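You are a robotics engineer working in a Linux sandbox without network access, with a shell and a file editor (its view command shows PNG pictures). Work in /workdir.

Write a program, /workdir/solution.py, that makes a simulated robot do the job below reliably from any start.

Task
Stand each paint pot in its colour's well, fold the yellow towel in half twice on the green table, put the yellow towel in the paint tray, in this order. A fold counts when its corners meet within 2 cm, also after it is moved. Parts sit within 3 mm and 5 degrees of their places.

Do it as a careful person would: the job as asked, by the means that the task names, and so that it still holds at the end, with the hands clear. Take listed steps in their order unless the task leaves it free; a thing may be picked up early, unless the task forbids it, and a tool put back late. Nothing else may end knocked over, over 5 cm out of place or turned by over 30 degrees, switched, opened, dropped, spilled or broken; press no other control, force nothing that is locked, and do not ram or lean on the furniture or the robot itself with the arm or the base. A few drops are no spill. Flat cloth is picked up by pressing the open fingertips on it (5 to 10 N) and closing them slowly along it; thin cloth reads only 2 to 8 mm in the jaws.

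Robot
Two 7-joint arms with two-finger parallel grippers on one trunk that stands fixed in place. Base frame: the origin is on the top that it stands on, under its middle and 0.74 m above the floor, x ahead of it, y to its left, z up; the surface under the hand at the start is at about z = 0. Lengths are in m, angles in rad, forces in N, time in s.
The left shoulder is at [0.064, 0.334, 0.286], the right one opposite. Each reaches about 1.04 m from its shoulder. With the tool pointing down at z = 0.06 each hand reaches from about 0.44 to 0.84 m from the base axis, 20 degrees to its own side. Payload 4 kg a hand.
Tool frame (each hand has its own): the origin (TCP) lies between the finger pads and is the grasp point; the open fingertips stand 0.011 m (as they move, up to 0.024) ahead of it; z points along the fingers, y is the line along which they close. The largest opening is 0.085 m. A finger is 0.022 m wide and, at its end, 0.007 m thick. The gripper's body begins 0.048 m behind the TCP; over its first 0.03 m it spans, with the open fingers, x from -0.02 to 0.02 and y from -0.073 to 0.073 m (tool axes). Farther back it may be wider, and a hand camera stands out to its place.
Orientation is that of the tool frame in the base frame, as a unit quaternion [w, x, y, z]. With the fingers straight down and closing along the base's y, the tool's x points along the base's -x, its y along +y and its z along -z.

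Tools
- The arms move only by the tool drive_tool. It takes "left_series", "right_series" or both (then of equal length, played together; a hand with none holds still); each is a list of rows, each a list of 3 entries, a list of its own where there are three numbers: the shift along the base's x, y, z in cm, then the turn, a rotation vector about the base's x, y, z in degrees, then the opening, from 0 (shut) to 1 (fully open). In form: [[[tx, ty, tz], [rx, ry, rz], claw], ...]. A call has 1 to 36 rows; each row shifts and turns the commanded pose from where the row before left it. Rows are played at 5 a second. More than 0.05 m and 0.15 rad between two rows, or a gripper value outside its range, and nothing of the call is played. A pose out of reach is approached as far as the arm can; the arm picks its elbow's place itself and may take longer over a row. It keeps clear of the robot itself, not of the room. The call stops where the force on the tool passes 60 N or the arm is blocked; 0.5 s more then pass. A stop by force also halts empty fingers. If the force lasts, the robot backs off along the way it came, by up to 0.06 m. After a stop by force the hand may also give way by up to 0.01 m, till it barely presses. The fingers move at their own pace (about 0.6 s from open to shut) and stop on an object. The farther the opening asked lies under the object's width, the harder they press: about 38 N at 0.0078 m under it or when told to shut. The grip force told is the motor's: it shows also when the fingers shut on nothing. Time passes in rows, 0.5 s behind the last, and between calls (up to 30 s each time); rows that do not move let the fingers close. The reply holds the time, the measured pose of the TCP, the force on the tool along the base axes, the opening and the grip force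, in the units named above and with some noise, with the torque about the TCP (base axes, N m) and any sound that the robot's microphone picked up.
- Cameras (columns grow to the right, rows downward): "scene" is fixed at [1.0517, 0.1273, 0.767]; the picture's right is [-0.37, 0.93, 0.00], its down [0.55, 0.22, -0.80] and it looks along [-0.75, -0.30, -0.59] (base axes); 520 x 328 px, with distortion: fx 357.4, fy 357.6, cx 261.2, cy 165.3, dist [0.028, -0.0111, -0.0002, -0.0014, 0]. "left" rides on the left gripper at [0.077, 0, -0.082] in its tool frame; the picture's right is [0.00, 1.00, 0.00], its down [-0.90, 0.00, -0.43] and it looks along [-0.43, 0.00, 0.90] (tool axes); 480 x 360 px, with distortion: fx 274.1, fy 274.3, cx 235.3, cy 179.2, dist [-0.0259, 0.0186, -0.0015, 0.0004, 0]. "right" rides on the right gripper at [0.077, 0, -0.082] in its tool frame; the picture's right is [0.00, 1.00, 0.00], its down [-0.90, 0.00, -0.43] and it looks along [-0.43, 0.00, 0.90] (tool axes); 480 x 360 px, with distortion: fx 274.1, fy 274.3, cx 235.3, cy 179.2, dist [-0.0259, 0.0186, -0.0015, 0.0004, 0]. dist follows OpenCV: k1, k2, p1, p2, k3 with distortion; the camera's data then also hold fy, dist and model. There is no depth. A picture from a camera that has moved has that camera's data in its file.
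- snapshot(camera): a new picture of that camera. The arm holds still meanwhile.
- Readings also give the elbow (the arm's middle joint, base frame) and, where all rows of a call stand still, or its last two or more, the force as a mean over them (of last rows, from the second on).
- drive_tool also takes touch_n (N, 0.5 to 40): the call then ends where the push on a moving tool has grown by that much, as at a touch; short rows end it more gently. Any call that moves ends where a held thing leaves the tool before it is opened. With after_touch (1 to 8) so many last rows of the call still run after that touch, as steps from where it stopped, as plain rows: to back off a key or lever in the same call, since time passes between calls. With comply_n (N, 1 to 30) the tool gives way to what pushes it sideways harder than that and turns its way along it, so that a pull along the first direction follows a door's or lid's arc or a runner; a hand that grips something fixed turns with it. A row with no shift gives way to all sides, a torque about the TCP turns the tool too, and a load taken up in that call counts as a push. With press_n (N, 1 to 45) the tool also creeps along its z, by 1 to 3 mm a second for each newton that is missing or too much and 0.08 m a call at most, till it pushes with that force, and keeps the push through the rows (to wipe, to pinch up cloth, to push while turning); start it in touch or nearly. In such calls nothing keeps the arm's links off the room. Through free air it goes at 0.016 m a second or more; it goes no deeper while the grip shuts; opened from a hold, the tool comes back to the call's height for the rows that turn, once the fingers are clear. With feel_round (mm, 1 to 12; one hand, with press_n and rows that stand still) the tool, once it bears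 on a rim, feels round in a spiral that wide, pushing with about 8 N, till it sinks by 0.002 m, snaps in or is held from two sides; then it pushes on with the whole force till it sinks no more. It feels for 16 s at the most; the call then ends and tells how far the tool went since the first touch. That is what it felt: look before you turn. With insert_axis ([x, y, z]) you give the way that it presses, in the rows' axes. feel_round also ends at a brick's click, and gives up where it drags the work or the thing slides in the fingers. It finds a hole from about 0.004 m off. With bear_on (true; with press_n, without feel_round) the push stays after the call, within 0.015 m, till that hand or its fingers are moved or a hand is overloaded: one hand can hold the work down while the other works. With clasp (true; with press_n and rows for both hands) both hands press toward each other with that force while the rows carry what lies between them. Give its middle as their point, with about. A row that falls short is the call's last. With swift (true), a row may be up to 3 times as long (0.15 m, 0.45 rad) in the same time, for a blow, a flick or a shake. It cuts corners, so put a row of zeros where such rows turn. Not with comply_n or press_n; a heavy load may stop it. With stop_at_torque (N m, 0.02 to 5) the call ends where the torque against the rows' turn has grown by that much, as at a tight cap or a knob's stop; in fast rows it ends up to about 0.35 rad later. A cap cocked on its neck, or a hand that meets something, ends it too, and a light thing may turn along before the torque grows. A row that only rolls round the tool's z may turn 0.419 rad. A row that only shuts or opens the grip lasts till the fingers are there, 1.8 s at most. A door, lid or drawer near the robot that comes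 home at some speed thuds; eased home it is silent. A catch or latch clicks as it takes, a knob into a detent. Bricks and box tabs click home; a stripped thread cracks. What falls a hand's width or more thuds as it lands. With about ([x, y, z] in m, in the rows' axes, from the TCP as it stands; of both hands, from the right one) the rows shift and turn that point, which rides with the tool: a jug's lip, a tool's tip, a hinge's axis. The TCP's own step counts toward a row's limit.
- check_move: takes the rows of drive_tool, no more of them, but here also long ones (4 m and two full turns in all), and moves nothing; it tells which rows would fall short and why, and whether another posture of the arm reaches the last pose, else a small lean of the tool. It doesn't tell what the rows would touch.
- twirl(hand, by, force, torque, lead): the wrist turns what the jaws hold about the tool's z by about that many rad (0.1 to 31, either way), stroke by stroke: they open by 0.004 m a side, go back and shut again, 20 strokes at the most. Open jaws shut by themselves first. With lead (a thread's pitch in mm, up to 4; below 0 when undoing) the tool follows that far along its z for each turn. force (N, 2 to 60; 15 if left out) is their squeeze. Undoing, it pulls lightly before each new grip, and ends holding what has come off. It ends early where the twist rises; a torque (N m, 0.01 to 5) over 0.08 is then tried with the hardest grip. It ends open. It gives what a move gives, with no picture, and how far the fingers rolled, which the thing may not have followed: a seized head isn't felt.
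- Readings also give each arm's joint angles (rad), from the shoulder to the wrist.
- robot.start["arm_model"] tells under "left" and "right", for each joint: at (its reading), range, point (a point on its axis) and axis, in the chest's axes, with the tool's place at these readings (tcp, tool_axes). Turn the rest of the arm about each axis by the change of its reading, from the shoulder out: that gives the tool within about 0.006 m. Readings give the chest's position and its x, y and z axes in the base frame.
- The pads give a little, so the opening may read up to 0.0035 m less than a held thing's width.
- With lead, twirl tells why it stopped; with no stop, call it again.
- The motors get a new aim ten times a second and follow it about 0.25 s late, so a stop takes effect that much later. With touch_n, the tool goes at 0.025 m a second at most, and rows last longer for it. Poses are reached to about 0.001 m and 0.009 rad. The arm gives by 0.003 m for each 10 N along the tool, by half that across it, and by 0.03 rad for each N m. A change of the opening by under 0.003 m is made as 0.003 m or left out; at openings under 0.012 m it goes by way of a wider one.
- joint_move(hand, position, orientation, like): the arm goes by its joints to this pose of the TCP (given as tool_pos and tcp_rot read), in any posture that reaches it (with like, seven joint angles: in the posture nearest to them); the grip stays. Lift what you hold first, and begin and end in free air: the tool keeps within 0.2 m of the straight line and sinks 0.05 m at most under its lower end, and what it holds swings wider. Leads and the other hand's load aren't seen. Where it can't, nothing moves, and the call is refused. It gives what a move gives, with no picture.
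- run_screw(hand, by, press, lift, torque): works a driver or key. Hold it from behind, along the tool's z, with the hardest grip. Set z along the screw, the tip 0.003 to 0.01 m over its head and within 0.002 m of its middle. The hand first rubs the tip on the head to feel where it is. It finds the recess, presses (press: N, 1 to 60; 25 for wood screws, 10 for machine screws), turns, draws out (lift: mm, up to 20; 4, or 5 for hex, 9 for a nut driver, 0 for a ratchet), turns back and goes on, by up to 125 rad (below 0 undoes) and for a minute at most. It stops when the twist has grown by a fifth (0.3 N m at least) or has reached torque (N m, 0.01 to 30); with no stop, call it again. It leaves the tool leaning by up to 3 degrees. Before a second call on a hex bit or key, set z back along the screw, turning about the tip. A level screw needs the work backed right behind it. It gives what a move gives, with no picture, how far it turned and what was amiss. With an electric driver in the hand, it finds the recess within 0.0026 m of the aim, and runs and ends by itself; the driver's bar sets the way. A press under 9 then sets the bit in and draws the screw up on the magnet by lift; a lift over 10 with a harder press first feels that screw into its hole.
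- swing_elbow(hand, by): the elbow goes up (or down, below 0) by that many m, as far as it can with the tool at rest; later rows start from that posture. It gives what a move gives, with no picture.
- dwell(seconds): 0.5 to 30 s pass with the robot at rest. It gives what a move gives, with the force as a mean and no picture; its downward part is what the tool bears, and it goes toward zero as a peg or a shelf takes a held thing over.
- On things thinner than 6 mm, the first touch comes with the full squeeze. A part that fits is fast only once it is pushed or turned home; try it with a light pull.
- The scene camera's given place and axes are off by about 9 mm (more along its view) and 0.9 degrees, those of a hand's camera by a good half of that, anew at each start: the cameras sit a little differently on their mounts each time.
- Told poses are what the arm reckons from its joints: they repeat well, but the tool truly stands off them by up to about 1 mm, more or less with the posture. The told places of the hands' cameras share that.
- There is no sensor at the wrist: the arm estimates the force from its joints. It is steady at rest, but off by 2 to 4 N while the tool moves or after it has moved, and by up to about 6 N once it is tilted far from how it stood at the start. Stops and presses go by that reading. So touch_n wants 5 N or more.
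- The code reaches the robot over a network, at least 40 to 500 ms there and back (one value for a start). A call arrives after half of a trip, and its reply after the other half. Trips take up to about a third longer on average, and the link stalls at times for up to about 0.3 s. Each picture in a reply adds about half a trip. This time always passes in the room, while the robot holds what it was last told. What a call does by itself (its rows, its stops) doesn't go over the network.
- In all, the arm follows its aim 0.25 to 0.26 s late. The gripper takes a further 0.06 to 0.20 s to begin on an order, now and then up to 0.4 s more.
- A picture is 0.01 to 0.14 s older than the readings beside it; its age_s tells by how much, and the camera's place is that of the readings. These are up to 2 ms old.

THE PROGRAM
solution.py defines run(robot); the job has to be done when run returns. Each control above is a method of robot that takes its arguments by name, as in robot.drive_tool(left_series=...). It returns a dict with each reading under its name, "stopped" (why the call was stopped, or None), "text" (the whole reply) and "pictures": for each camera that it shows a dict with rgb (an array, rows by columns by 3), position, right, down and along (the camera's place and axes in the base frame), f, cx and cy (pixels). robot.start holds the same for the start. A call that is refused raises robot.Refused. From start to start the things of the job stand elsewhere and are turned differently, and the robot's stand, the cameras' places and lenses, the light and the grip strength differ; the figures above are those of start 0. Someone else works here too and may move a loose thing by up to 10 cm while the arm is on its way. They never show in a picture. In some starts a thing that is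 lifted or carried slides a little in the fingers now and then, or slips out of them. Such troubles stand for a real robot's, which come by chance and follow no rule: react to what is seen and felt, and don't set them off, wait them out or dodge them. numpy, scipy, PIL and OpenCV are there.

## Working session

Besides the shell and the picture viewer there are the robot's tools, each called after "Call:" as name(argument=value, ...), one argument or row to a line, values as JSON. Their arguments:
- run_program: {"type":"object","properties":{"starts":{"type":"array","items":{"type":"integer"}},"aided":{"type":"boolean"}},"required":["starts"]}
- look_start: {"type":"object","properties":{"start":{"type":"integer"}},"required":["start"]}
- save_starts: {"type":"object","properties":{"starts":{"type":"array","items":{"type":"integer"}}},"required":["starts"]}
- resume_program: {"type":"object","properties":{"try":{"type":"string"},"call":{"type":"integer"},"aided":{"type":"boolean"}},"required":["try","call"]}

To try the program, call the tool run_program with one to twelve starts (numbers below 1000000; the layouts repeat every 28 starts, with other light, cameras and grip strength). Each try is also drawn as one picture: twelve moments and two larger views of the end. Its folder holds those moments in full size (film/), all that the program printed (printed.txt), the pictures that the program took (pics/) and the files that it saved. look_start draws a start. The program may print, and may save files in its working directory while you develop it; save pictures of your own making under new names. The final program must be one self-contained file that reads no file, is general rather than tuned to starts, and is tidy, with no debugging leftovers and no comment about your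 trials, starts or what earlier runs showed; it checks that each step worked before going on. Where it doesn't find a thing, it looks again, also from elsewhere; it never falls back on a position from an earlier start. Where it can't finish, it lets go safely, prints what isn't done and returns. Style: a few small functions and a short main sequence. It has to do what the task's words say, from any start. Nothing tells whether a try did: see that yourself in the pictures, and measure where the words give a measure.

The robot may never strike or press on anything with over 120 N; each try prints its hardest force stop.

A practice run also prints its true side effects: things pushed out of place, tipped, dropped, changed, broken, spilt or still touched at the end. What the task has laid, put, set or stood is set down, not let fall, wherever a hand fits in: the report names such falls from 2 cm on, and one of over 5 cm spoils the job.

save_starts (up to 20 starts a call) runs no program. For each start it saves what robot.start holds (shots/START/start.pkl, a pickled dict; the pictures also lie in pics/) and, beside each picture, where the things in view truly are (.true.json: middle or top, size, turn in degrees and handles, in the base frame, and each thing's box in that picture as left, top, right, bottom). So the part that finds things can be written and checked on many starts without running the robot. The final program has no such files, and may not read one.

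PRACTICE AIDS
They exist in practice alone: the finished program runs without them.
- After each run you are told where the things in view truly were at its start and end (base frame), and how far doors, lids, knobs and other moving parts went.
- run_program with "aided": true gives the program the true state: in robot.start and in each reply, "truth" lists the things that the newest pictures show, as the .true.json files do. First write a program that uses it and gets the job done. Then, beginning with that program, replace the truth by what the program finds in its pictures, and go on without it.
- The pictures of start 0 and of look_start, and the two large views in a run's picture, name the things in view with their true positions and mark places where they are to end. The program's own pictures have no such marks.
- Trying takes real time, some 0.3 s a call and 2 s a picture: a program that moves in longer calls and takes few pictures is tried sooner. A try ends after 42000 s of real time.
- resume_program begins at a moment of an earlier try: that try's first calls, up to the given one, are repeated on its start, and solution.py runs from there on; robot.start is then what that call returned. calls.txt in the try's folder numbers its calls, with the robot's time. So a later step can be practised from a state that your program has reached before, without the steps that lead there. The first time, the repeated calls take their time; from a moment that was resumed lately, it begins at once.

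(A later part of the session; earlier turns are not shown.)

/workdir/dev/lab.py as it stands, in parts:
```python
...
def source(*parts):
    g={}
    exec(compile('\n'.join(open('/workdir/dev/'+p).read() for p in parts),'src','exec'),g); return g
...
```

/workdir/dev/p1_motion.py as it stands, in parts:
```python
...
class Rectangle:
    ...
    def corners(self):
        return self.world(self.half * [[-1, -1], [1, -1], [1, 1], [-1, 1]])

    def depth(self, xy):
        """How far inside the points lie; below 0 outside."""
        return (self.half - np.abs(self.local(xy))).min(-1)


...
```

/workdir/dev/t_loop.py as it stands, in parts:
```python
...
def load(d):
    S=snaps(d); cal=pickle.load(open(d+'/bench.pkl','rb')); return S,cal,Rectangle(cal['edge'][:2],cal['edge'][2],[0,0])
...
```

```bash
cd /workdir; cat dev/devlog.py dev/exp12.py dev/hooks_pots.py dev/hooks_towel.py dev/tl.py dev/build.sh
```

```text
# ---------------------------------------------------------------- DEV ONLY
import os, time, pickle, re, traceback
np.set_printoptions(precision=4,suppress=True,linewidth=200)
_T0=time.time()
try: START=int(re.search(r'start(\d+)',os.getcwd()).group(1))
except Exception: START=-1
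def log(*a):
    with open('log.txt','a') as f: print(*a,file=f)
class Spy:
    """logs every call and keeps pictures with the truth"""
    def __init__(s,robot):
        s._r=robot; s.start=robot.start; s.Refused=robot.Refused; s.truth=robot.start.get('truth'); s.n=0; s.last=dict(robot.start); s.tag=''
    def __getattr__(s,name):
        def call(**kw):
            rep=getattr(s._r,name)(**kw); s.n+=1
            if rep.get('truth'): s.truth=rep['truth']
            s.last.update({k:v for k,v in rep.items() if k not in('pictures','truth')})
            if name=='snapshot':
                p=rep['pictures'][kw['camera']]
                pickle.dump(dict(pic={k:v for k,v in p.items() if k!='rgb'},png=cv2.imencode('.png',p['rgb'][:,:,::-1])[1],truth=rep.get('truth'),reading={k:v for k,v in s.last.items() if k not in ('pictures','truth','arm_model')},camera=kw['camera'],tag=s.tag),open('s%03d_%s.pkl'%(s.n,kw['camera']),'wb'))
                log('[%d] snap'%s.n,kw['camera'],s.tag)
            elif name=='drive_tool':
                for h in HANDS:
                    if h+'_series' in kw:
                        log('[%d] t=%.1f r=%.0f'%(s.n,rep['clock'],time.time()-_T0),h[0].upper(),len(kw[h+'_series']),{k:v for k,v in kw.items() if 'series' not in k} or '',rep[h+'_tool_pos'],'F',rep[h+'_force'],'gap',rep[h+'_finger_gap'],'q',np.round(rep[h+'_joint angles'],1).tolist(),(rep['stopped'] or '')[:110],[str(v)[:120] for k,v in rep.items() if 'reach' in k or 'sound' in k or 'micro' in k] or '')
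            return rep
        return call
    def thing(s,name):
        t=[t for t in s.truth if t['name']==name and 'centre' in t]
        return t[0] if t else None
    def show(s,label=''):
        t=s.thing('yellow towel')
        if t is None: log('TOWEL not in view'); return None
        c=np.array(t['own_corners'])
        log('TOWEL',label,c.tolist(),'open',t['lies_open'],'top',t['top_z'],'sides',np.round([np.linalg.norm(c[i]-c[(i+1)%4]) for i in range(4)],3),'diag',np.round([np.linalg.norm(c[0]-c[2]),np.linalg.norm(c[1]-c[3])],3),{k:v for k,v in t.items() if k not in('name','own_corners','lies_open','top_z','box','corners')})
        return c
def true_world(arms,truth):
    tr=[t for t in truth if t['name']=='paint tray' and 'centre' in t][0]
    tray=Rectangle(tr['centre'][:2],tr['yaw']-90,[0.175,0.136])
    arms.table=Rectangle(tray.world([-0.135,-0.31]),tray.yaw,[0.34,0.59])
    for t in truth:
        if 'pot' in t['name']: arms.things[t['name']]=balls_along(t['centre'][:2]+[0.012],t['centre'][:2]+[0.033],2,0.02)
    return tray
SIM_CAP,REAL_CAP=950,5000

NAMES='black green teal blue purple pink red orange yellow'.split()
SPY=None
def tpot(k):
    t=SPY.thing(NAMES[k]+' paint pot') if SPY.truth else None
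    return None if t is None else np.r_[t['centre'],t['tilt']]
def hook(owner,name,after=None,before=None):
    f=owner[name] if isinstance(owner,dict) else getattr(owner,name)
    def g(*a,**k):
        if before: before(*a,**k)
        r=f(*a,**k)
        if after: after(r,*a,**k)
        return r
    owner.__setitem__(name,g) if isinstance(owner,dict) else setattr(owner,name,g)
def _cal(r,e):
    if not r: return log('CAL failed')
    log('CAL tray',e.tray.place(),'table',e.arms.table.place(),'front',e.tray.local(e.arms.table.world([0.34,0])),'mounts',e.mounts['left'],e.mounts['right'],'\n',e.palette.round(2).tolist())
    pickle.dump(dict(mounts=e.mounts,palette=e.palette,tray=e.tray.place(),table=e.arms.table.place()),open('cal.pkl','wb'))
hook(Eyes,'calibrate',_cal)
hook(Eyes,'confirm',lambda r,e,k,p:log('CONFIRM',NAMES[k],r,e.pots[k].middle,e.pots[k].axis,'true',tpot(k)),lambda e,k,p:None)
hook(Eyes,'inspect',lambda r,e,k,xy:log('INSPECT',NAMES[k],xy,None if r is None else (r.middle,r.axis),'true',tpot(k)))
hook(Eyes,'search',None,lambda e,k,near=None:log('SEARCH',NAMES[k],near))
hook(Eyes,'note_pots',lambda r,e,p:log('NOTED',[(NAMES[k],None if tpot(k) is None else round(1000*distance(tpot(k)[:2],e.pots[k].middle[:2]),1)) for k in r]))
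hook(Eyes,'follow_tray',lambda r,e,p:log('TRAY',r,e.tray.place()))
hook(Eyes,'check_seated',lambda r,e,ks,p:log('SEATED',list(ks),r,sorted(e.seated)))
hook(globals(),'plan_move',lambda r,a,e,k:log('PLAN',NAMES[k],r and (round(r.cost,1),r.hand,r.take.round(3),r.put.round(3),r.target.axis)))
def _held(r,view,held,pose):
    log('HELD',held.middle,held.axis,'->',r.middle-held.middle,r.axis-held.axis); pickle.dump(dict(held=(held.middle,held.axis),pose=pose),open('held%03d.pkl'%SPY.n,'wb'))
hook(globals(),'measure_held',_held)
hook(globals(),'lower_pot',lambda r,a,h,goal,height:log('LOWER',r,goal,a.pose(h)-goal))
hook(globals(),'move_pot',lambda r,a,e,k:log('MOVED',NAMES[k],r,tpot(k),'t=%.0f'%a.reading['clock']))
_fit=fit_pot
def fit_pot(*a,**k):
    r=_fit(*a,**k)
    if len(a)>5: log('  seat score %.2f'%r[0],r[1].middle)
    return r
_fe=fit_edges
def fit_edges(model,guess,spread,reaches):
    r=_fe(model,guess,spread,reaches)
    if len(guess)==15 or (len(guess)==3): log('  edges',len(guess),r[0][:3],'share %.2f'%r[1],r[2])
    return r

BENCH=None
def tc():
    t=SPY.thing('yellow towel') if SPY.truth else None
    if t is None or 'own_corners' not in t: return None
    c=np.array(t['own_corners']); return np.c_[BENCH.edge.local(c),c[:,2]]
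def tshow(label):
    c=tc()
    if c is None: log('T',label,'none'); return
    d=lambda i,j:int(round(1000*distance(c[i],c[j])))
    log('T',label,'t=%.0f'%SPY.last['clock'],(1000*c).round().astype(int).tolist(),'01 32:',d(0,1),d(3,2),'03 12:',d(0,3),d(1,2),'diag',d(0,2),d(1,3),'top',SPY.thing('yellow towel')['top_z'])
def peek(label,cams=('scene',)):
    if not SPY.start.get('truth'): return
    old=SPY.tag; SPY.tag=label
    for c in cams: SPY.snapshot(camera=c)
    SPY.tag=old; tshow(label)
def _init(r,b,a,e):
    global BENCH
    BENCH=b; log('BENCH',b.edge.place(),'towel_v',b.towel_v); pickle.dump(dict(edge=b.edge.place(),mounts=e.mounts,tray=e.tray.place()),open('bench.pkl','wb'))
hook(Bench,'__init__',_init)
def _tag(name):
    def f(*a,**k): SPY.tag=name; log('>>',name,[x for x in a if isinstance(x,(int,float))],k or '')
    return f
for _n in ('pull_apart','draw_over_edge','haul_in','offer_hem','bring_to_edge','first_fold','second_fold','into_tray','towel_in_tray'): hook(globals(),_n,None,_tag(_n))
def _survey(o,b):
    box=o.box(); tshow('survey '+SPY.tag)
    log('OUTLINE share %.2f'%o.share,'box',box.place().round(3),(2*box.half).round(3),'folded',o.is_folded(1),o.is_folded(2),'hems %.0f'%b.hems,'over',front_of(o,OUTWARD)[:,0].round(3).tolist(),'clean',[(int(e.yaw),int(2000*e.half[1]),bool(o.has_clean_hem(e))) for e in [o.hem(range(a,a+90,3)) for a in (-45,45,135,225)] if e] if not b.folds else '')
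hook(Bench,'survey',_survey)
hook(Bench,'slide',lambda r,b,s:log('SLIDE',r,np.array(s)[:,[0,-1]].round(3).tolist()))
def _scoop(b,*a,**k): SPY.tag='scoop'
hook(Bench,'scoop',lambda r,b,o,i,*x:(log("SCOOPED",list(b.cameras.values()),b.depths.round(3),[(b.tips(h).round(3).tolist(),b.arms.gap(h)) for h in HANDS]),peek('scooped',HANDS)),_scoop)
hook(Bench,'corners_ahead',lambda r,b,w,*x:(log('AHEAD',r[0].round(3).tolist(),round(r[1],3),'tips',[b.tips(h).round(3).tolist() for h in HANDS]),tshow('ahead')),lambda b,w,*x:setattr(SPY,'tag','ahead'))
hook(Bench,'release',None,lambda b,w:(log('RELEASE',w,[(b.tips(h).round(3).tolist(),b.arms.gap(h)) for h in HANDS]),peek('release')))
def _lead(r,b,*stops,**k):
    if abs(stops[-1][0]-0.035)<1e-9 or stops[-1][2]>0.26: peek('hang')
hook(Bench,'lead',_lead)
hook(Bench,'put_down',None,lambda b:log('PUT DOWN',traceback.format_exc().strip().splitlines()[-1][:140]))
hook(globals(),'towel_in_tray',lambda o,e:(log('IN TRAY',o and (round(o.share,2),o.box().place().round(3),(2*o.box().half).round(3))),tshow('tray')))
class TimeUp(BaseException): pass
CAP=[1e9]
def _cap(*a,**k):
    if SPY.last['clock']>CAP[0] or time.time()-_T0>REAL_CAP: raise TimeUp()
hook(Bench,'survey',None,_cap); hook(globals(),'move_pot',None,_cap)
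_run=run
def run(robot):
    global SPY
    SPY=Spy(robot); CAP[0]=SPY.last['clock']+SIM_CAP
    try: _run(SPY)
    except TimeUp: print('time up'); log('TIMEUP')
    except Exception: log(traceback.format_exc()); print(traceback.format_exc()[-400:])
    if BENCH and tc() is not None: c=tc(); print('t=%.0f'%SPY.last['clock'],'spread %.0f'%(1000*max(distance(a,b) for a in c for b in c)))
import sys,re
def show(d,frm=0,to=1e9):
    t=0
    for l in open(d+'/log.txt'):
        l=l.rstrip()
        m=re.match(r'T (.*?) t=(\d+) (\[\[.*\]\]) 01 32: (\d+) (\d+) 03 12: (\d+) (\d+) diag (\d+) (\d+) top (\S+)',l)
        if m:
            t=int(m.group(2))
            if frm<=t<=to: print(m.group(1).replace('survey ','')[:10],t,m.group(3).replace(' ','').replace('],[',' ')[2:-2],'|',*m.groups()[3:7],end=' ' if 'survey' in l else '\n')
            continue
        if not frm<=t<=to: continue
        m=re.match(r'OUTLINE share (\S+) box \[(.*?)\] \[(.*?)\] folded (\S+) (\S+) hems (\S+) over (\[.*?\]) clean ?(.*)',l)
        if m: print('| sh',m.group(1),'sz',*[int(1000*float(x)) for x in m.group(3).split()],'ov',*[int(1000*x) for x in eval(m.group(7))],m.group(8).replace('False','F').replace('True','T').replace(' ',''))
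        elif re.match(r'SCOOPED|AHEAD|RELEASE|PUT DOWN|TIMEUP|IN TRAY|>> (second|into)|\w*Mishap',l): print('  ',l.replace(', ',',')[:150])
if __name__=='__main__':
    for a in sys.argv[2:]:
        s,*r=a.split(':'); print('==',s); show('runs/%s_start%s'%(sys.argv[1],s),*map(int,r))
cd /workdir/dev; cat p1_motion.py p2_vision.py p3_pots.py p4_towel.py p5_main.py "$@" > ../solution.py
```

```bash
cd /workdir; grep 'MOVED\|PLAN\|left the tool\|SEARCH\|INSPECT\|CONFIRM\|LOWER' runs/020_start136/log.txt | cut -c1-260 | head -70
```

```text
PLAN black (np.float64(10.0), 'left', array([  0.257,  -0.047,   0.05 , 120.   , -36.   ,   0.   ]), array([  0.141,   0.41 ,   0.055, 179.748, -36.   ,   0.   ]), array([0., 0., 1.]))
CONFIRM black True [ 0.2547 -0.0431  0.0235] [0. 0. 1.] true [ 0.254 -0.042  0.024  0.   ]
LOWER True [  0.1394   0.4089   0.0546 179.9081 -35.7681  -0.2739] [ 0.      0.0003  0.     -0.0956  0.2387 -0.2679]
MOVED black True [0.133 0.409 0.029 0.   ] t=149
SEARCH green None
PLAN green (np.float64(8.4), 'left', array([  0.147,  -0.305,   0.05 , 180.   , -36.   ,   0.   ]), array([  0.178,   0.409,   0.055, 179.39 , -36.   ,   0.   ]), array([0., 0., 1.]))
CONFIRM green True [ 0.1405 -0.3045  0.0235] [0. 0. 1.] true [ 0.141 -0.303  0.024  0.   ]
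LOWER True [  0.1764   0.4096   0.0551 179.5898 -35.8504  -0.3402] [ 0.      0.0001  0.0001 -0.3089  0.2125  0.3306]
MOVED green True [0.171 0.41  0.029 0.   ] t=192
SEARCH teal None
PLAN teal (np.float64(7.5), 'left', array([  0.347,  -0.24 ,   0.051,  45.   , -24.   ,   0.   ]), array([  0.214,   0.409,   0.056, 179.472, -24.   ,   0.   ]), array([0., 0., 1.]))
CONFIRM teal True [ 0.3508 -0.2365  0.0235] [0. 0. 1.] true [ 0.35  -0.235  0.024  0.   ]
LOWER True [  0.2131   0.4097   0.0557 179.5088 -24.1535  -0.0909] [-0.0003 -0.0004  0.0001 -0.0702  0.2517 -0.0246]
MOVED teal True [0.209 0.409 0.029 0.   ] t=228
PLAN blue (np.float64(5.4), 'left', array([  0.022,  -0.13 ,   0.051, 150.   , -24.   ,   0.   ]), array([  0.252,   0.409,   0.056, 179.439, -24.   ,   0.   ]), array([0., 0., 1.]))
CONFIRM blue True [ 0.017  -0.1272  0.0235] [0. 0. 1.] true [ 0.017 -0.126  0.024  0.   ]
LOWER True [  0.2521   0.4095   0.0585 179.3032 -23.9372   0.3334] [-0.0002  0.0003  0.0005  0.4963  0.0365  0.0605]
MOVED blue True [0.246 0.409 0.029 0.   ] t=257
PLAN purple (np.float64(5.1), 'left', array([  0.329,  -0.346,   0.052, 345.   , -12.   ,   0.   ]), array([  0.288,   0.409,   0.057, 179.494, -12.   ,   0.   ]), array([0., 0., 1.]))
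CONFIRM purple True [ 0.332  -0.3471  0.0235] [0. 0. 1.] true [ 0.331 -0.345  0.024  0.   ]
[94] t=271.8 r=983 L 30  [0.4088, -0.2623, 0.1173] F [-3.1, -1.4, -1.1] gap 0.0251 q [0.9, 1.1, -0.6, 0.8, 0.8, 1.3, 1.7] stopped in row 5 (left hand): the held thing left the tool; the commanded pose is now the measured one 
SEARCH purple [ 0.4088 -0.2621]
INSPECT purple [ 0.4088 -0.2621] None true [ 0.327 -0.378  0.017 89.   ]
MOVED purple False [ 0.327 -0.378  0.017 89.   ] t=369
SEARCH purple None
MOVED purple False [ 0.327 -0.378  0.017 89.   ] t=466
PLAN pink (np.float64(3.4), 'left', array([  0.109,  -0.138,   0.052, 150.   , -12.   ,   0.   ]), array([  0.326,   0.409,   0.057, 179.501, -12.   ,   0.   ]), array([0., 0., 1.]))
CONFIRM pink True [ 0.1077 -0.1374  0.0235] [0. 0. 1.] true [ 0.107 -0.136  0.024  0.   ]
LOWER True [  0.3267   0.4092   0.0568 179.6557 -12.6524  -0.7268] [ 0.0003  0.      0.0003 -0.1623  0.1337  0.0906]
MOVED pink True [0.323 0.41  0.029 0.   ] t=495
PLAN red (np.float64(1.9), 'left', array([  0.17 ,  -0.109,   0.052, 105.   ,   0.   ,   0.   ]), array([  0.362,   0.409,   0.057, 179.619,   0.   ,   0.   ]), array([0., 0., 1.]))
CONFIRM red True [ 0.17   -0.1091  0.0235] [0. 0. 1.] true [ 0.17  -0.108  0.024  0.   ]
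LOWER True [  0.3626   0.4091   0.0571 179.6202  -0.3536  -0.486 ] [-0.0003  0.0004 -0.0007  0.0369  0.123   0.0283]
MOVED red True [0.362 0.409 0.029 0.   ] t=521
PLAN orange (np.float64(1.3), 'left', array([  0.159,  -0.209,   0.052, 120.   ,   0.   ,   0.   ]), array([  0.4  ,   0.409,   0.057, 179.594,   0.   ,   0.   ]), array([0., 0., 1.]))
CONFIRM orange True [ 0.1599 -0.209   0.0235] [0. 0. 1.] true [ 0.159 -0.208  0.024  0.   ]
LOWER True [  0.4      0.409    0.0574 179.5938   0.2429   0.0983] [-0.0003 -0.0002  0.      0.0625 -0.128   0.0159]
MOVED orange True [0.399 0.409 0.029 0.   ] t=548
PLAN yellow (np.float64(3.3), 'left', array([  0.084,  -0.038,   0.052, 135.   , -12.   ,   0.   ]), array([  0.44 ,   0.409,   0.057, 179.573, -12.   ,   0.   ]), array([0., 0., 1.]))
CONFIRM yellow True [ 0.0824 -0.0365  0.0235] [0. 0. 1.] true [ 0.082 -0.035  0.024  0.   ]
LOWER True [  0.4407   0.4087   0.0574 179.6381 -12.7642  -0.304 ] [ 0.0002  0.0005 -0.0005  0.2843  0.0203 -0.0332]
MOVED yellow True [0.438 0.409 0.029 0.   ] t=573
SEARCH purple None
MOVED purple False [ 0.327 -0.378  0.017 89.   ] t=660
SEARCH purple None
MOVED purple False [ 0.327 -0.378  0.017 89.   ] t=743
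SEARCH purple None
MOVED purple False [ 0.327 -0.378  0.017 89.   ] t=836
SEARCH purple None
MOVED purple False [ 0.327 -0.378  0.017 89.   ] t=928
SEARCH purple None
MOVED purple False [ 0.327 -0.378  0.017 89.   ] t=1020
```

```bash
cd /workdir; grep -n '' runs/020_start136/log.txt | sed -n '/\[94\] t=/,/MOVED purple/p' | cut -c1-200 | head -70; cat dev/shots.py; cat dev/lab.py
```

```text
166:[94] t=271.8 r=983 L 30  [0.4088, -0.2623, 0.1173] F [-3.1, -1.4, -1.1] gap 0.0251 q [0.9, 1.1, -0.6, 0.8, 0.8, 1.3, 1.7] stopped in row 5 (left hand): the held thing left the tool; the commanded 
167:[95] t=273.1 r=987 L 1  [0.4086, -0.2624, 0.1172] F [-2.3, -0.4, -0.1] gap 0.0531 q [0.9, 1.1, -0.6, 0.8, 0.8, 1.3, 1.7]  
168:[96] t=274.4 r=991 L 3  [0.4088, -0.2621, 0.1793] F [-0.5, -2.2, 0.4] gap 0.0531 q [0.9, 1.0, -0.6, 0.7, 0.7, 1.5, 1.8]  
169:SEARCH purple [ 0.4088 -0.2621]
170:[98] t=278.4 r=1003 L 3  [0.4125, -0.2616, 0.1572] F [-1.9, -1.9, -1.2] gap 0.0851 q [1.0, 1.1, -0.0, 0.5, 0.0, 1.5, 2.1]  
171:[99] snap left 
172:INSPECT purple [ 0.4088 -0.2621] None true [ 0.327 -0.378  0.017 89.   ]
173:[100] snap scene 
174:[101] t=286.8 r=1030 L 34  [0.1984, 0.6287, 0.2789] F [-3.1, 1.9, 1.3] gap 0.0851 q [-0.1, 0.1, 1.2, 1.9, -0.1, 1.2, 0.2]  
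175:[103] t=293.1 r=1049 R 5  [0.3678, -0.374, 0.2583] F [-0.2, 1.2, -0.6] gap 0.0851 q [-0.4, 0.1, -0.2, 2.0, 0.0, 1.1, -0.1]  
176:[104] snap right 
177:NOTED [('pink', np.float64(0.6)), ('orange', np.float64(0.4))]
178:[105] t=295.4 r=1057 R 5  [0.4055, -0.2278, 0.2578] F [-0.6, 0.1, 0.3] gap 0.0851 q [-0.1, 0.2, -0.4, 1.8, 0.1, 1.1, -0.1]  
179:[106] snap right 
180:NOTED [('orange', np.float64(0.6))]
181:[107] t=298.2 r=1066 R 6  [0.1775, -0.2178, 0.2569] F [0.4, 0.3, -0.5] gap 0.0851 q [0.0, -0.4, -0.5, 2.3, -0.2, 1.2, 0.4]  
182:[108] snap right 
183:NOTED [('pink', np.float64(2.4)), ('red', np.float64(2.2)), ('orange', np.float64(1.6)), ('yellow', np.float64(2.7))]
184:[110] t=303.9 r=1081 R 8  [0.3998, 0.0832, 0.2576] F [-0.7, 0.4, -0.5] gap 0.0851 q [0.9, 0.6, -0.0, 1.2, 0.0, 1.4, -0.1]  
185:[111] snap right 
186:NOTED [('red', np.float64(1.0)), ('orange', np.float64(1.2)), ('yellow', np.float64(1.4))]
187:[112] t=308.3 r=1094 R 6  [0.1685, 0.091, 0.2587] F [0.1, 1.3, -1.0] gap 0.0851 q [1.1, 0.4, -0.3, 1.6, 0.1, 1.2, -0.1]  
188:[113] snap right 
189:NOTED [('pink', np.float64(0.4)), ('red', np.float64(0.7)), ('orange', np.float64(0.9)), ('yellow', np.float64(0.3))]
190:[114] t=312.7 r=1107 R 13  [-0.0577, -0.2157, 0.2572] F [-0.6, 1.5, 0.1] gap 0.0851 q [1.3, -0.4, -0.6, 2.3, -0.3, 1.2, 0.6]  
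191:[115] snap right 
192:NOTED [('pink', np.float64(1.3)), ('red', np.float64(1.6)), ('orange', np.float64(0.9)), ('yellow', np.float64(2.1))]
193:[117] t=322.7 r=1136 R 18  [-0.0319, 0.0917, 0.2579] F [0.1, 1.0, 0.1] gap 0.0851 q [2.0, 0.3, 0.3, 1.6, -0.1, 1.2, -0.4]  
194:[118] snap right 
195:NOTED [('red', np.float64(1.5))]
196:[119] t=329.3 r=1154 R 25  [0.2335, -0.5369, 0.2809] F [-1.1, 0.3, -1.4] gap 0.0851 q [0.5, -0.3, 1.2, 2.0, 0.2, 1.2, -0.3]  
197:[121] t=336.4 r=1173 L 9  [0.4086, 0.3641, 0.2582] F [-0.9, -1.7, -0.7] gap 0.0851 q [-0.5, 0.2, -0.4, 1.8, 0.1, 1.1, 0.0]  
198:[122] snap left 
199:NOTED []
200:[123] t=339.2 r=1181 L 5  [0.1875, 0.372, 0.2582] F [-1.3, -1.8, 0.6] gap 0.0851 q [-0.7, -0.4, -0.2, 2.3, -0.1, 1.2, 0.3]  
201:[124] snap left 
202:NOTED []
203:[125] t=344.8 r=1198 L 18  [-0.0598, 0.3791, 0.2585] F [-1.5, 0.7, 0.1] gap 0.0851 q [-1.7, -0.6, 0.5, 2.3, 0.3, 1.3, -0.6]  
204:[126] snap left 
205:NOTED []
206:[128] t=353.8 r=1227 L 16  [0.401, 0.6828, 0.259] F [-1.6, -1.3, -0.6] gap 0.0851 q [-1.3, 0.6, -0.9, 1.4, 0.5, 1.4, -0.4]  
207:[129] snap left 
208:NOTED []
209:[131] t=360.7 r=1253 L 6  [0.171, 0.6904, 0.2577] F [-1.3, -1.8, 0.5] gap 0.0851 q [-1.1, 0.2, 0.2, 1.8, -0.1, 1.1, 0.0]  
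210:[132] snap left 
211:NOTED []
212:[133] t=363.3 r=1262 L 5  [-0.044, 0.6906, 0.2575] F [-1.9, 1.6, 1.5] gap 0.0851 q [-1.4, 0.2, 0.5, 1.8, -0.1, 1.2, 0.2]  
213:[134] snap left 
214:NOTED [('yellow', np.float64(373.5))]
215:[136] t=369.4 r=1278 L 13  [0.2835, 0.4076, 0.1641] F [0.3, -0.6, -0.6] gap 0.0851 q [-0.9, 0.1, -0.6, 2.3, 0.1, 0.7, -0.0]  
216:[137] snap left 
217:  edges 3 [ 0.2872  0.5107 -0.4883] share 0.93 157
218:TRAY True [ 0.2872  0.5107 -0.4883]
219:  seat score 0.17 [0.2922 0.4094 0.0285]
220:SEATED [4] False [0, 1, 2, 3]
221:MOVED purple False [ 0.327 -0.378  0.017 89.   ] t=369
import sys,glob,pickle; sys.path.insert(0,'/workdir/dev')
import numpy as np,cv2
def img(f,size=(480,360)):
    d=pickle.load(open(f,'rb')); im=cv2.imdecode(d['png'],1)
    if d['camera']=='scene' and CROP:
        from viz import proj
        t=[t for t in d['truth'] if t['name']=='yellow towel'][0]; cx,cy=map(int,proj(d['pic'],t['centre'])[0])
        im=cv2.getRectSubPix(im,(200,150),(cx,cy))
    im=cv2.resize(im,size,interpolation=cv2.INTER_CUBIC); cv2.putText(im,f.split('/')[1][4:]+' '+f.split('/')[2][:-4]+' '+d['tag'],(4,14),0,0.5,(0,0,255),1); return im
CROP=True
def sheet(files,out,n=3,size=(480,360)):
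    ims=[img(f,size) for f in files]
    while len(ims)%n: ims.append(ims[0]*0)
    cv2.imwrite('/workdir/viz/'+out+'.png',np.vstack([np.hstack(ims[i:i+n]) for i in range(0,len(ims),n)]))
if __name__=='__main__':
    fs=[]
    for a in sys.argv[2:]:
        run,st,ns=a.split(':')
        fs+=[glob.glob('runs/%s_start%s/s%03d_*.pkl'%(run,st,int(n)))[0] for n in ns.split(',')]
    sheet(fs,sys.argv[1])
import sys,glob,pickle,json,re
sys.path.insert(0,'/workdir/dev')
from viz import *
import numpy as np
np.set_printoptions(precision=4,suppress=True,linewidth=200)
def source(*parts):
    g={}
    exec(compile('\n'.join(open('/workdir/dev/'+p).read() for p in parts),'src','exec'),g); return g
def start(n):
    s=pickle.load(open(f'/workdir/shots/{n}/start.pkl','rb'))
    s['truths']={c:json.load(open(f'/workdir/shots/{n}/pics/000_{c}.true.json'))['things'] for c in ('scene','left','right')}
    return s
NAMES='yellow orange red pink purple blue teal green black'.split()
def true_tray(truth):
    t=[t for t in truth if t['name']=='paint tray' and 'centre' in t]
    return None if not t else np.r_[t[0]['centre'][:2],t[0]['yaw']-90]
def true_pots(truth): return {t['name'].split()[0]:t for t in truth if 'paint pot' in t['name']}
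```

```bash
cd /workdir; sed -i 's/^CROP=True/import os; CROP=not os.environ.get("FULL")/' dev/shots.py; FULL=1 python3 dev/shots.py a136 020:136:99,100,104,106,134,137
```

```text
(no output)
```

View /workdir/viz/a136.png

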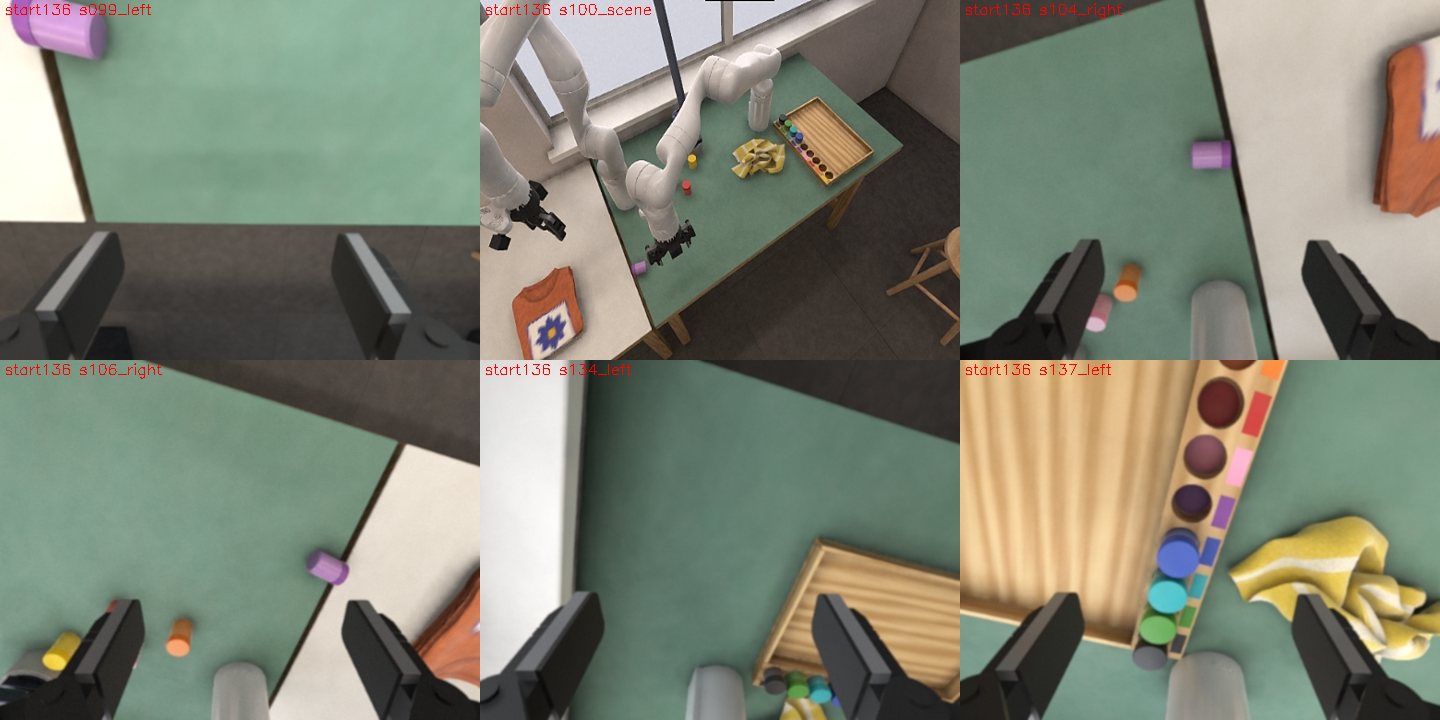

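```bash
cd /workdir; grep -h 'CAL tray' runs/020_start*/log.txt | cut -c1-120; python3 - <<'E'
import sys; sys.path.insert(0,'dev')
from lab import *
g=source('p1_motion.py','p2_vision.py','p3_pots.py')
cal=pickle.load(open('runs/020_start136/cal.pkl','rb'))
table=g['Rectangle'](cal['table'][:2],cal['table'][2],g['TABLE_HALF'])
print(table.depth(np.array([0.327,-0.378])), table.corners())
d=pickle.load(open('runs/020_start136/s100_scene.pkl','rb'))
for t in d['truth']: 
    if 'pot' not in t['name']: print({k:v for k,v in t.items() if k not in ('box','own_corners','corners')})
E
```

```text
CAL tray [ 0.2867  0.1092 -0.0672] table [ 0.1606 -0.1949 -0.1378] front [ 0.2142 -0.3047] mounts [-0.0018  0.0016  0.00
CAL tray [ 0.2862  0.1104 -0.1146] table [ 0.16   -0.2299 -0.1218] front [ 0.2145 -0.3406] mounts [-0.0031 -0.0013 -0.01
CAL tray [ 0.2858  0.11   -0.5606] table [ 0.1578 -0.1999 -0.4519] front [ 0.215  -0.3104] mounts [ 0.0021  0.      0.00
CAL tray [  0.5639   0.2993 -45.015 ] table [  0.2818   0.1943 -45.0554] front [ 0.2148 -0.2741] mounts [-0.0008  0.0005
CAL tray [ 0.2859  0.5094 -0.2267] table [ 0.1594  0.2    -0.219 ] front [ 0.2147 -0.3099] mounts [ 0.0066 -0.0006  0.01
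CAL tray [0.2856 0.1097 0.1613] table [ 0.1615 -0.2049  0.3062] front [ 0.215  -0.3134] mounts [-0.0033  0.0035 -0.0032 
CAL tray [ 0.2861  0.5106 -0.0201] table [ 0.1599  0.21   -0.1378] front [ 0.2139 -0.3013] mounts [ 0.002  -0.0006  0.01
CAL tray [ 0.2878  0.51   -0.2525] table [ 0.162   0.2154 -0.2716] front [ 0.2156 -0.2952] mounts [ 0.0028  0.0009  0.00
CAL tray [0.2866 0.1104 0.0205] table [ 0.1617 -0.1848 -0.0084] front [ 0.215  -0.2953] mounts [ 0.0037  0.0018 -0.0101 
CAL tray [ 0.2877  0.1088 -0.5052] table [ 0.1609 -0.2146 -0.1374] front [ 0.2161 -0.3224] mounts [ 0.0014  0.0004  0.01
CAL tray [ 0.2865  0.11   -0.0299] table [ 0.1604 -0.22   -0.1177] front [ 0.2141 -0.3306] mounts [ 0.0026 -0.0014  0.00
-0.0026108327973969336 [[-0.1808 -0.373 ]
 [ 0.4992 -0.3762]
 [ 0.5048  0.8038]
 [-0.1752  0.807 ]]
{'name': 'yellow towel', 'centre': [0.215, 0.22, 0.021], 'top_z': 0.062, 'lies_open': 0.24}
{'name': 'green table', 'top': [0.151, 0.2, 0.0], 'size': [1.18, 0.68], 'yaw': -90.0}
{'name': 'paint tray', 'top': [0.286, 0.535, 0.005], 'size': [0.21, 0.338], 'yaw': 90.0}
{'name': 'folded orange shirt', 'centre': [0.279, -0.67, 0.031], 'size': [0.189, 0.229, 0.021], 'yaw': 91.0, 'tilt': 0, 'foot_top_z': [0.018, 0.043]}
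{'name': 'folded orange shirt', 'centre': [0.276, -0.674, 0.01], 'size': [0.189, 0.229, 0.021], 'yaw': 89.0, 'tilt': 0, 'foot_top_z': [-0.002, 0.022]}
```

```bash
cd /workdir; python3 dev/tl.py 020 118 120 | cut -c1-210
```

```text
== 118
 340 -251,-109,1 -142,-25,1 -174,125,1 -289,-30,1 | 138 193 87 153 | sh 0.24 sz 222 179 ov -115 -99 []
pull_apart 351 -305,-223,1 -122,-58,1 -29,143,1 -332,-29,1 | 246 349 196 222 | sh 0.49 sz 208 461 ov -15 -87 []
draw_over_ 367 -309,-195,2 5,-154,-80 1,135,-30 -345,52,1 | 327 357 250 294 | sh 0.79 sz 362 296 ov 7 9 [(-171,251,F)]
haul_in 377 -311,-200,2 2,-137,2 -41,156,1 -354,51,1 | 320 331 255 296 | sh 0.78 sz 339 312 ov -33 5 [(12,241,T)]
offer_hem 387 -305,-199,2 13,-145,0 10,149,-9 -359,49,1 | 322 382 255 294 | sh 0.83 sz 379 305 ov 7 17 [(3,297,T),(-168,256,F)]
haul_in 399 -312,-201,2 -54,-145,2 -67,147,1 -361,50,1 | 264 309 256 292 | sh 0.67 sz 313 305 ov -63 -49 [(6,241,T)]
haul_in 410 -311,-200,2 14,-146,-1 6,147,-2 -361,50,1 | 330 380 255 294 | sh 0.83 sz 381 303 ov 7 17 [(3,296,T),(-168,257,F)]
haul_in 420 -311,-200,3 -59,-145,2 -72,147,1 -362,51,1 | 258 305 256 292 | sh 0.67 sz 307 306 ov -67 -55 [(0,221,T),(-168,257,F)]
haul_in 430 -311,-200,3 15,-148,-2 1,144,0 -362,51,1 | 330 374 256 292 | sh 0.83 sz 376 303 ov 5 17 [(3,292,T),(-168,257,F)]
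haul_in 440 -311,-200,3 -57,-143,2 -76,150,1 -362,51,1 | 260 302 256 293 | sh 0.67 sz 304 306 ov -73 -53 [(9,212,T),(-168,256,F)]
haul_in 450 -311,-200,2 15,-145,-2 -2,147,1 -362,51,1 | 331 372 256 293 | sh 0.83 sz 374 303 ov 1 17 [(3,294,T),(-168,257,F)]
haul_in 460 -313,-200,3 -50,-141,2 -82,150,1 -362,51,1 | 269 297 256 293 | sh 0.67 sz 299 310 ov -77 -47 [(9,232,T),(-168,258,F)]
haul_in 471 -309,-199,2 12,-147,0 10,147,-7 -362,51,1 | 325 384 256 294 | sh 0.83 sz 384 305 ov 7 17 [(3,296,T),(-168,256,F)]
haul_in 483 -310,-200,3 -57,-144,2 -66,149,1 -362,52,1 | 259 312 257 293 | sh 0.68 sz 314 306 ov -63 -53 [(6,226,T),(-168,257,F)]
haul_in 485 -310,-200,3 -57,-144,2 -66,149,1 -362,52,1 | 259 312 257 293 | sh 0.68 sz 314 307 ov -63 -53 [(3,288,T),(-168,257,F)]
pull_apart 496 -402,-119,3 -38,-255,2 15,22,-42 -317,145,1 | 389 357 277 285 | sh 0.94 sz 406 294 ov 13 -21 [(162,278,F)]
draw_over_ 512 -371,-204,2 18,-199,-2 10,93,-14 -376,87,1 | 389 386 291 292 | sh 0.97 sz 398 298 ov 7 21 [(3,296,T),(-177,288,T)]
haul_in 522 -370,-204,2 -45,-144,2 -65,152,1 -379,86,1 | 331 321 289 296 | sh 0.81 sz 352 319 ov -59 -39 [(9,204,T),(-177,290,T)]
offer_hem 533 -345,-189,2 19,-147,-6 10,147,-8 -377,98,1 | 367 391 288 294 | sh 0.94 sz 393 301 ov 7 21 [(3,298,T),(-174,287,T)]
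haul_in 543 -356,-190,2 -54,-147,2 -61,149,1 -377,98,1 | 305 320 289 296 | sh 0.79 sz 328 316 ov -59 -49 [(6,214,T),(-174,289,T)]
haul_in 555 -308,-204,2 12,-134,-62 11,155,-14 -362,82,1 | 333 380 291 293 | sh 0.88 sz 378 298 ov 9 9 [(-168,289,T)]
haul_in 566 -315,-206,2 -12,-140,2 -52,152,1 -362,81,1 | 310 318 291 294 | sh 0.79 sz 328 306 ov -45 -9 [(9,287,T),(-171,290,T)]
haul_in 575 -315,-205,2 7,-149,2 6,147,-1 -362,81,1 | 327 374 290 296 | sh 0.88 sz 378 305 ov 7 13 [(3,292,T),(-171,290,T)]
haul_in 585 -316,-206,2 -62,-145,2 -66,150,1 -365,80,1 | 261 307 291 295 | sh 0.72 sz 312 317 ov -63 -57 [(3,264,T),(-171,289,T)]
haul_in 595 -236,-238,2 8,-101,-115 12,173,-15 -345,33,1 | 304 383 292 291 | sh 0.81 sz 382 300 ov 9 13 [(-159,291,T)]
   PUT DOWN <run_path>.Mishap: the towel is not in both hands
   RELEASE 0 [([0.004,0.139,0.007],0.0),([0.005,-0.111,0.006],0.0)]
release 608 -236,-238,2 8,-100,-115 10,174,-13 -345,33,1 | 304 381 292 292
scoop 619 -236,-238,2 8,-100,-115 10,174,-13 -345,33,1 | 304 381 292 292 | sh 0.80 sz 380 299 ov 7 11 [(-159,291,T)]
haul_in 629 -259,-242,2 25,-118,-33 -58,158,1 -346,33,1 | 312 314 288 290 | sh 0.78 sz 340 301 ov -43 17 [(21,220,F),(-162,290,T)]
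haul_in 641 -254,-240,2 -35,-63,2 -97,187,1 -354,30,1 | 282 301 289 258 | sh 0.62 sz 299 352 ov -89 -37 [(-159,290,T)]
pull_apart 651 -299,-260,1 -23,-101,2 -23,140,1 -369,21,1 | 319 365 290 240 | sh 0.72 sz 391 297 ov -17 -21 [(-165,290,T)]
draw_over_ 667 -325,-208,2 9,-196,-64 8,97,-61 -331,83,1 | 340 345 291 293 | sh 0.84 sz 335 301 ov 3 7 [(0,296,F),(-180,288,T)]
haul_in 679 -316,-206,2 7,-109,2 -43,183,1 -353,76,1 | 337 327 285 296 | sh 0.81 sz 351 332 ov -35 11 [(12,292,T),(-171,285,F)]
offer_hem 689 -315,-205,2 11,-145,1 11,151,-7 -353,76,1 | 331 372 284 296 | sh 0.85 sz 385 305 ov 9 17 [(3,296,T),(-171,285,T)]
haul_in 699 -318,-209,2 -60,-145,2 -49,149,1 -354,77,1 | 266 313 288 294 | sh 0.72 sz 314 333 ov -47 -55 [(-3,282,T),(-171,287,T)]
haul_in 710 -316,-206,2 14,-147,-2 12,147,-11 -355,77,1 | 335 374 286 295 | sh 0.86 sz 383 304 ov 7 19 [(3,298,T),(-171,286,T)]
haul_in 721 -317,-208,2 -58,-146,2 -49,149,1 -355,77,1 | 267 314 287 295 | sh 0.72 sz 317 329 ov -47 -51 [(-3,250,T),(-171,285,T)]
haul_in 730 -259,-221,2 6,-120,-109 15,164,-38 -335,58,1 | 305 368 289 292 | sh 0.79 sz 364 308 ov 9 11 [(-165,289,T)]
haul_in 740 -287,-224,2 24,-142,-23 -31,146,1 -337,62,1 | 323 318 290 294 | sh 0.80 sz 345 301 ov -21 19 [(12,234,F),(-168,286,T)]
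haul_in 753 -276,-223,1 -21,-60,2 -66,153,1 -354,56,1 | 302 304 289 218 | sh 0.64 sz 306 332 ov -69 -23 [(-165,288,T)]
haul_in 754 -276,-223,1 -21,-60,2 -66,153,1 -354,56,1 | 302 304 289 218 | sh 0.64 sz 307 333 ov -69 -23 [(-165,289,T)]
pull_apart 766 -307,-156,2 -6,-62,2 -58,174,1 -335,129,1 | 315 281 287 241 | sh 0.68 sz 314 303 ov -59 -9 [(-174,283,T)]
draw_over_ 781 -311,-210,4 8,-206,-81 5,87,-80 -312,83,1 | 330 328 293 293 | sh 0.80 sz 319 300 ov 3 5 [(0,296,T),(-180,292,T)]
haul_in 792 -300,-214,3 4,-147,2 0,151,1 -373,66,1 | 311 382 289 298 | sh 0.88 sz 385 316 ov 3 9 [(3,296,T),(-165,290,T)]
haul_in 803 -301,-214,3 -70,-144,2 -63,150,1 -373,66,1 | 242 321 290 294 | sh 0.70 sz 323 315 ov -61 -65 [(0,294,T),(-165,290,T)]
offer_hem 813 -239,-240,4 20,-146,-9 12,147,-11 -356,31,1 | 275 386 295 294 | sh 0.83 sz 384 313 ov 7 19 [(3,298,T),(-156,295,T)]
haul_in 827 -240,-240,3 -53,-147,2 -58,149,1 -357,30,1 | 209 321 294 296 | sh 0.66 sz 324 316 ov -53 -47 [(3,282,T),(-156,295,T)]
haul_in 838 -240,-240,3 12,-148,1 6,147,-1 -357,30,1 | 268 381 294 296 | sh 0.82 sz 382 314 ov 9 17 [(3,296,T),(-156,294,T)]
   SCOOPED [1,1] [0.013 0.015] [([0.005,0.116,0.007],0.002),([0.005,-0.116,0.007],0.0016)]
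scooped 852 -242,-240,3 9,-144,16 6,145,12 -355,33,1 | 269 378 295 289
hang 858 52,-155,-71 34,-145,324 34,145,322 69,134,-75 | 396 399 290 289
   AHEAD [[-0.023,0.139],[-0.027,-0.161]] 0.006 tips [[-0.125,0.116,0.084],[-0.125,-0.117,0.085]]
ahead 863 -31,-160,1 -124,-146,94 -125,144,89 -26,134,6 | 133 130 294 290
   AHEAD [[-0.023,0.139],[-0.027,-0.161]] 0.006 tips [[-0.101,0.11,0.102],[-0.106,-0.121,0.102]]
ahead 866 -31,-160,1 -105,-150,112 -101,138,107 -26,134,6 | 134 126 294 289
   AHEAD [[-0.019,0.137],[-0.023,-0.119]] 0.002 tips [[-0.035,0.109,0.01],[-0.041,-0.123,0.01]]
ahead 869 -28,-160,1 -36,-152,19 -34,137,14 -21,136,1 | 21 18 296 290
   RELEASE 1 [([-0.035,0.109,0.01],0.002),([-0.041,-0.123,0.01],0.0016)]
release 869 -28,-160,1 -36,-152,19 -34,137,14 -21,136,1 | 21 18 296 290
   TIMEUP
== 120
 343 -204,21,1 -126,123,1 -188,258,1 -297,65,1 | 128 222 103 149 | sh 0.24 sz 179 244 ov -93 -143 []
pull_apart 358 -310,-127,1 -100,52,1 -57,198,1 -312,70,1 | 276 285 197 152 | sh 0.38 sz 186 435 ov -17 -11 []
draw_over_ 375 -300,-124,1 -3,-57,-74 1,140,-79 -306,121,1 | 313 318 245 197 | sh 0.64 sz 321 258 ov 5 13 [(3,252,F),(-177,244,F)]
haul_in 386 -360,-167,1 7,-86,1 7,129,0 -373,109,1 | 376 380 276 215 | sh 0.82 sz 395 284 ov 9 11 [(0,234,F),(-177,272,F)]
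haul_in 397 -372,-187,1 -69,-98,1 -66,118,1 -399,103,1 | 316 333 292 216 | sh 0.72 sz 343 295 ov -65 -67 [(0,232,F),(-174,287,T)]
offer_hem 408 -339,-150,1 4,-104,-31 10,100,-61 -317,141,1 | 347 335 292 206 | sh 0.75 sz 360 292 ov 9 17 [(177,276,T)]
   PUT DOWN <run_path>.Mishap: the towel is not in both hands
   RELEASE 0 [([0.006,0.081,0.007],0.0),([0.004,-0.101,0.007],0.0)]
release 422 -339,-150,1 17,-112,-23 7,98,-60 -317,141,1 | 359 333 292 213
scoop 431 -339,-150,1 15,-111,-25 8,98,-60 -317,141,1 | 357 334 292 212 | sh 0.75 sz 361 293 ov 9 17 [(177,272,T)]
haul_in 442 -362,-175,1 -45,-98,1 -10,114,1 -383,118,1 | 326 373 294 215 | sh 0.77 sz 381 296 ov -11 -41 [(-9,234,F),(-177,280,T)]
offer_hem 452 -357,-176,1 15,-98,-2 13,117,-7 -370,115,1 | 380 383 291 215 | sh 0.83 sz 393 292 ov 11 19 [(3,238,F),(-180,258,T)]
   SCOOPED [1,1] [0.013 0.015] [([0.005,0.087,0.007],0.0016),([0.005,-0.087,0.006],0.0032)]
scooped 466 -357,-177,1 11,-97,15 11,113,18 -370,115,1 | 377 381 292 210
hang 473 47,-154,-61 36,-97,326 36,113,327 22,109,-66 | 391 393 264 210
   PUT DOWN <run_path>.Mishap: the towel is not smooth yet and has to be taken by its other hem
   RELEASE 0 [([-0.248,0.087,0.026],0.0016),([-0.25,-0.087,0.025],0.0032)]
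release 492 -71,-124,7 -248,-97,35 -247,113,38 -56,100,3 | 181 195 225 210
scoop 502 -71,-124,7 -234,-96,31 -223,104,9 -56,100,3 | 167 167 225 202 | sh 0.49 sz 235 263 ov -55 -69 [(-3,260,F)]
offer_hem 513 14,-93,7 -151,-78,32 -158,122,8 13,129,2 | 168 171 222 202 | sh 0.48 sz 230 262 ov 15 17 [(0,256,F)]
   SCOOPED [1,1] [0.013 0.015] [([0.005,0.097,0.007],0.0016),([0.005,-0.097,0.007],0.0029)]
scooped 527 11,-93,20 -145,-80,32 -154,120,8 12,124,20 | 157 166 217 202
hang 534 35,-93,329 -7,-114,-59 28,128,-69 35,124,328 | 391 397 217 245
   PUT DOWN <run_path>.Mishap: the towel is not smooth yet and has to be taken by its other hem
   RELEASE 0 [([-0.25,0.097,0.024],0.0016),([-0.251,-0.097,0.024],0.0029)]
release 551 -250,-93,38 -45,-92,1 -34,123,1 -249,124,37 | 208 218 217 215
scoop 563 -294,-101,1 -45,-92,1 -34,123,1 -232,126,16 | 249 199 236 215 | sh 0.50 sz 263 264 ov -33 -41 [(-3,234,F)]
offer_hem 575 -239,-116,1 13,-96,1 14,118,-3 -248,112,1 | 253 262 228 214 | sh 0.55 sz 265 263 ov 15 19 [(0,234,F),(-177,252,F)]
   SCOOPED [1,1] [0.013 0.015] [([0.005,0.086,0.008],0.0016),([0.005,-0.082,0.008],0.0032)]
scooped 591 -230,-120,1 10,-94,16 13,115,22 -242,107,1 | 242 256 227 209
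hang 599 47,-129,-62 35,-96,324 36,113,330 1,101,-65 | 388 397 234 209
   PUT DOWN <run_path>.Mishap: the towel is not smooth yet and has to be taken by its other hem
   RELEASE 0 [([-0.25,0.083,0.024],0.0016),([-0.251,-0.085,0.025],0.0029)]
release 616 -70,-134,7 -249,-97,35 -248,112,40 -48,89,2 | 185 205 224 209
scoop 626 -70,-134,7 -259,-85,38 -236,114,11 -48,89,2 | 198 190 224 202 | sh 0.47 sz 237 271 ov -49 -71 [(-6,257,F)]
offer_hem 636 16,-94,6 -181,-77,38 -201,123,7 14,129,2 | 200 215 223 203 | sh 0.49 sz 248 272 ov 15 19 [(0,256,F)]
   SCOOPED [1,1] [0.013 0.015] [([0.004,0.098,0.007],0.0016),([0.005,-0.095,0.009],0.0029)]
scooped 650 13,-95,27 -174,-78,38 -198,121,7 12,124,21 | 188 210 219 203
hang 656 36,-96,334 -3,-71,-52 6,128,-65 35,123,330 | 389 396 219 200
   PUT DOWN <run_path>.Mishap: the towel is not smooth yet and has to be taken by its other hem
   RELEASE 0 [([-0.251,0.097,0.025],0.0019),([-0.251,-0.097,0.024],0.0026)]
release 673 -249,-96,44 -55,-62,1 -25,112,1 -250,123,40 | 201 229 219 177
scoop 682 -317,-101,1 -55,-62,1 -25,112,1 -308,128,1 | 265 284 229 177 | sh 0.58 sz 287 261 ov -27 -45 [(-6,233,F),(177,248,F)]
offer_hem 693 -302,-102,1 3,-61,1 15,114,-3 -280,125,1 | 308 295 228 176 | sh 0.65 sz 323 267 ov 15 17 [(0,232,F),(174,253,F)]
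   SCOOPED [1,1] [0.013 0.015] [([0.005,0.082,0.007],0.0016),([0.005,-0.084,0.01],0.0029)]
scooped 707 -302,-102,1 8,-61,9 13,113,18 -279,125,1 | 313 293 228 174
hang 714 34,-124,-69 36,-59,315 35,114,329 24,114,-69 | 389 398 238 174
   PUT DOWN <run_path>.Mishap: the towel is not smooth yet and has to be taken by its other hem
   RELEASE 0 [([-0.25,0.084,0.025],0.0016),([-0.25,-0.083,0.026],0.0029)]
release 730 -46,-129,6 -249,-59,25 -249,114,39 -21,93,2 | 216 232 224 174
   TIMEUP
```

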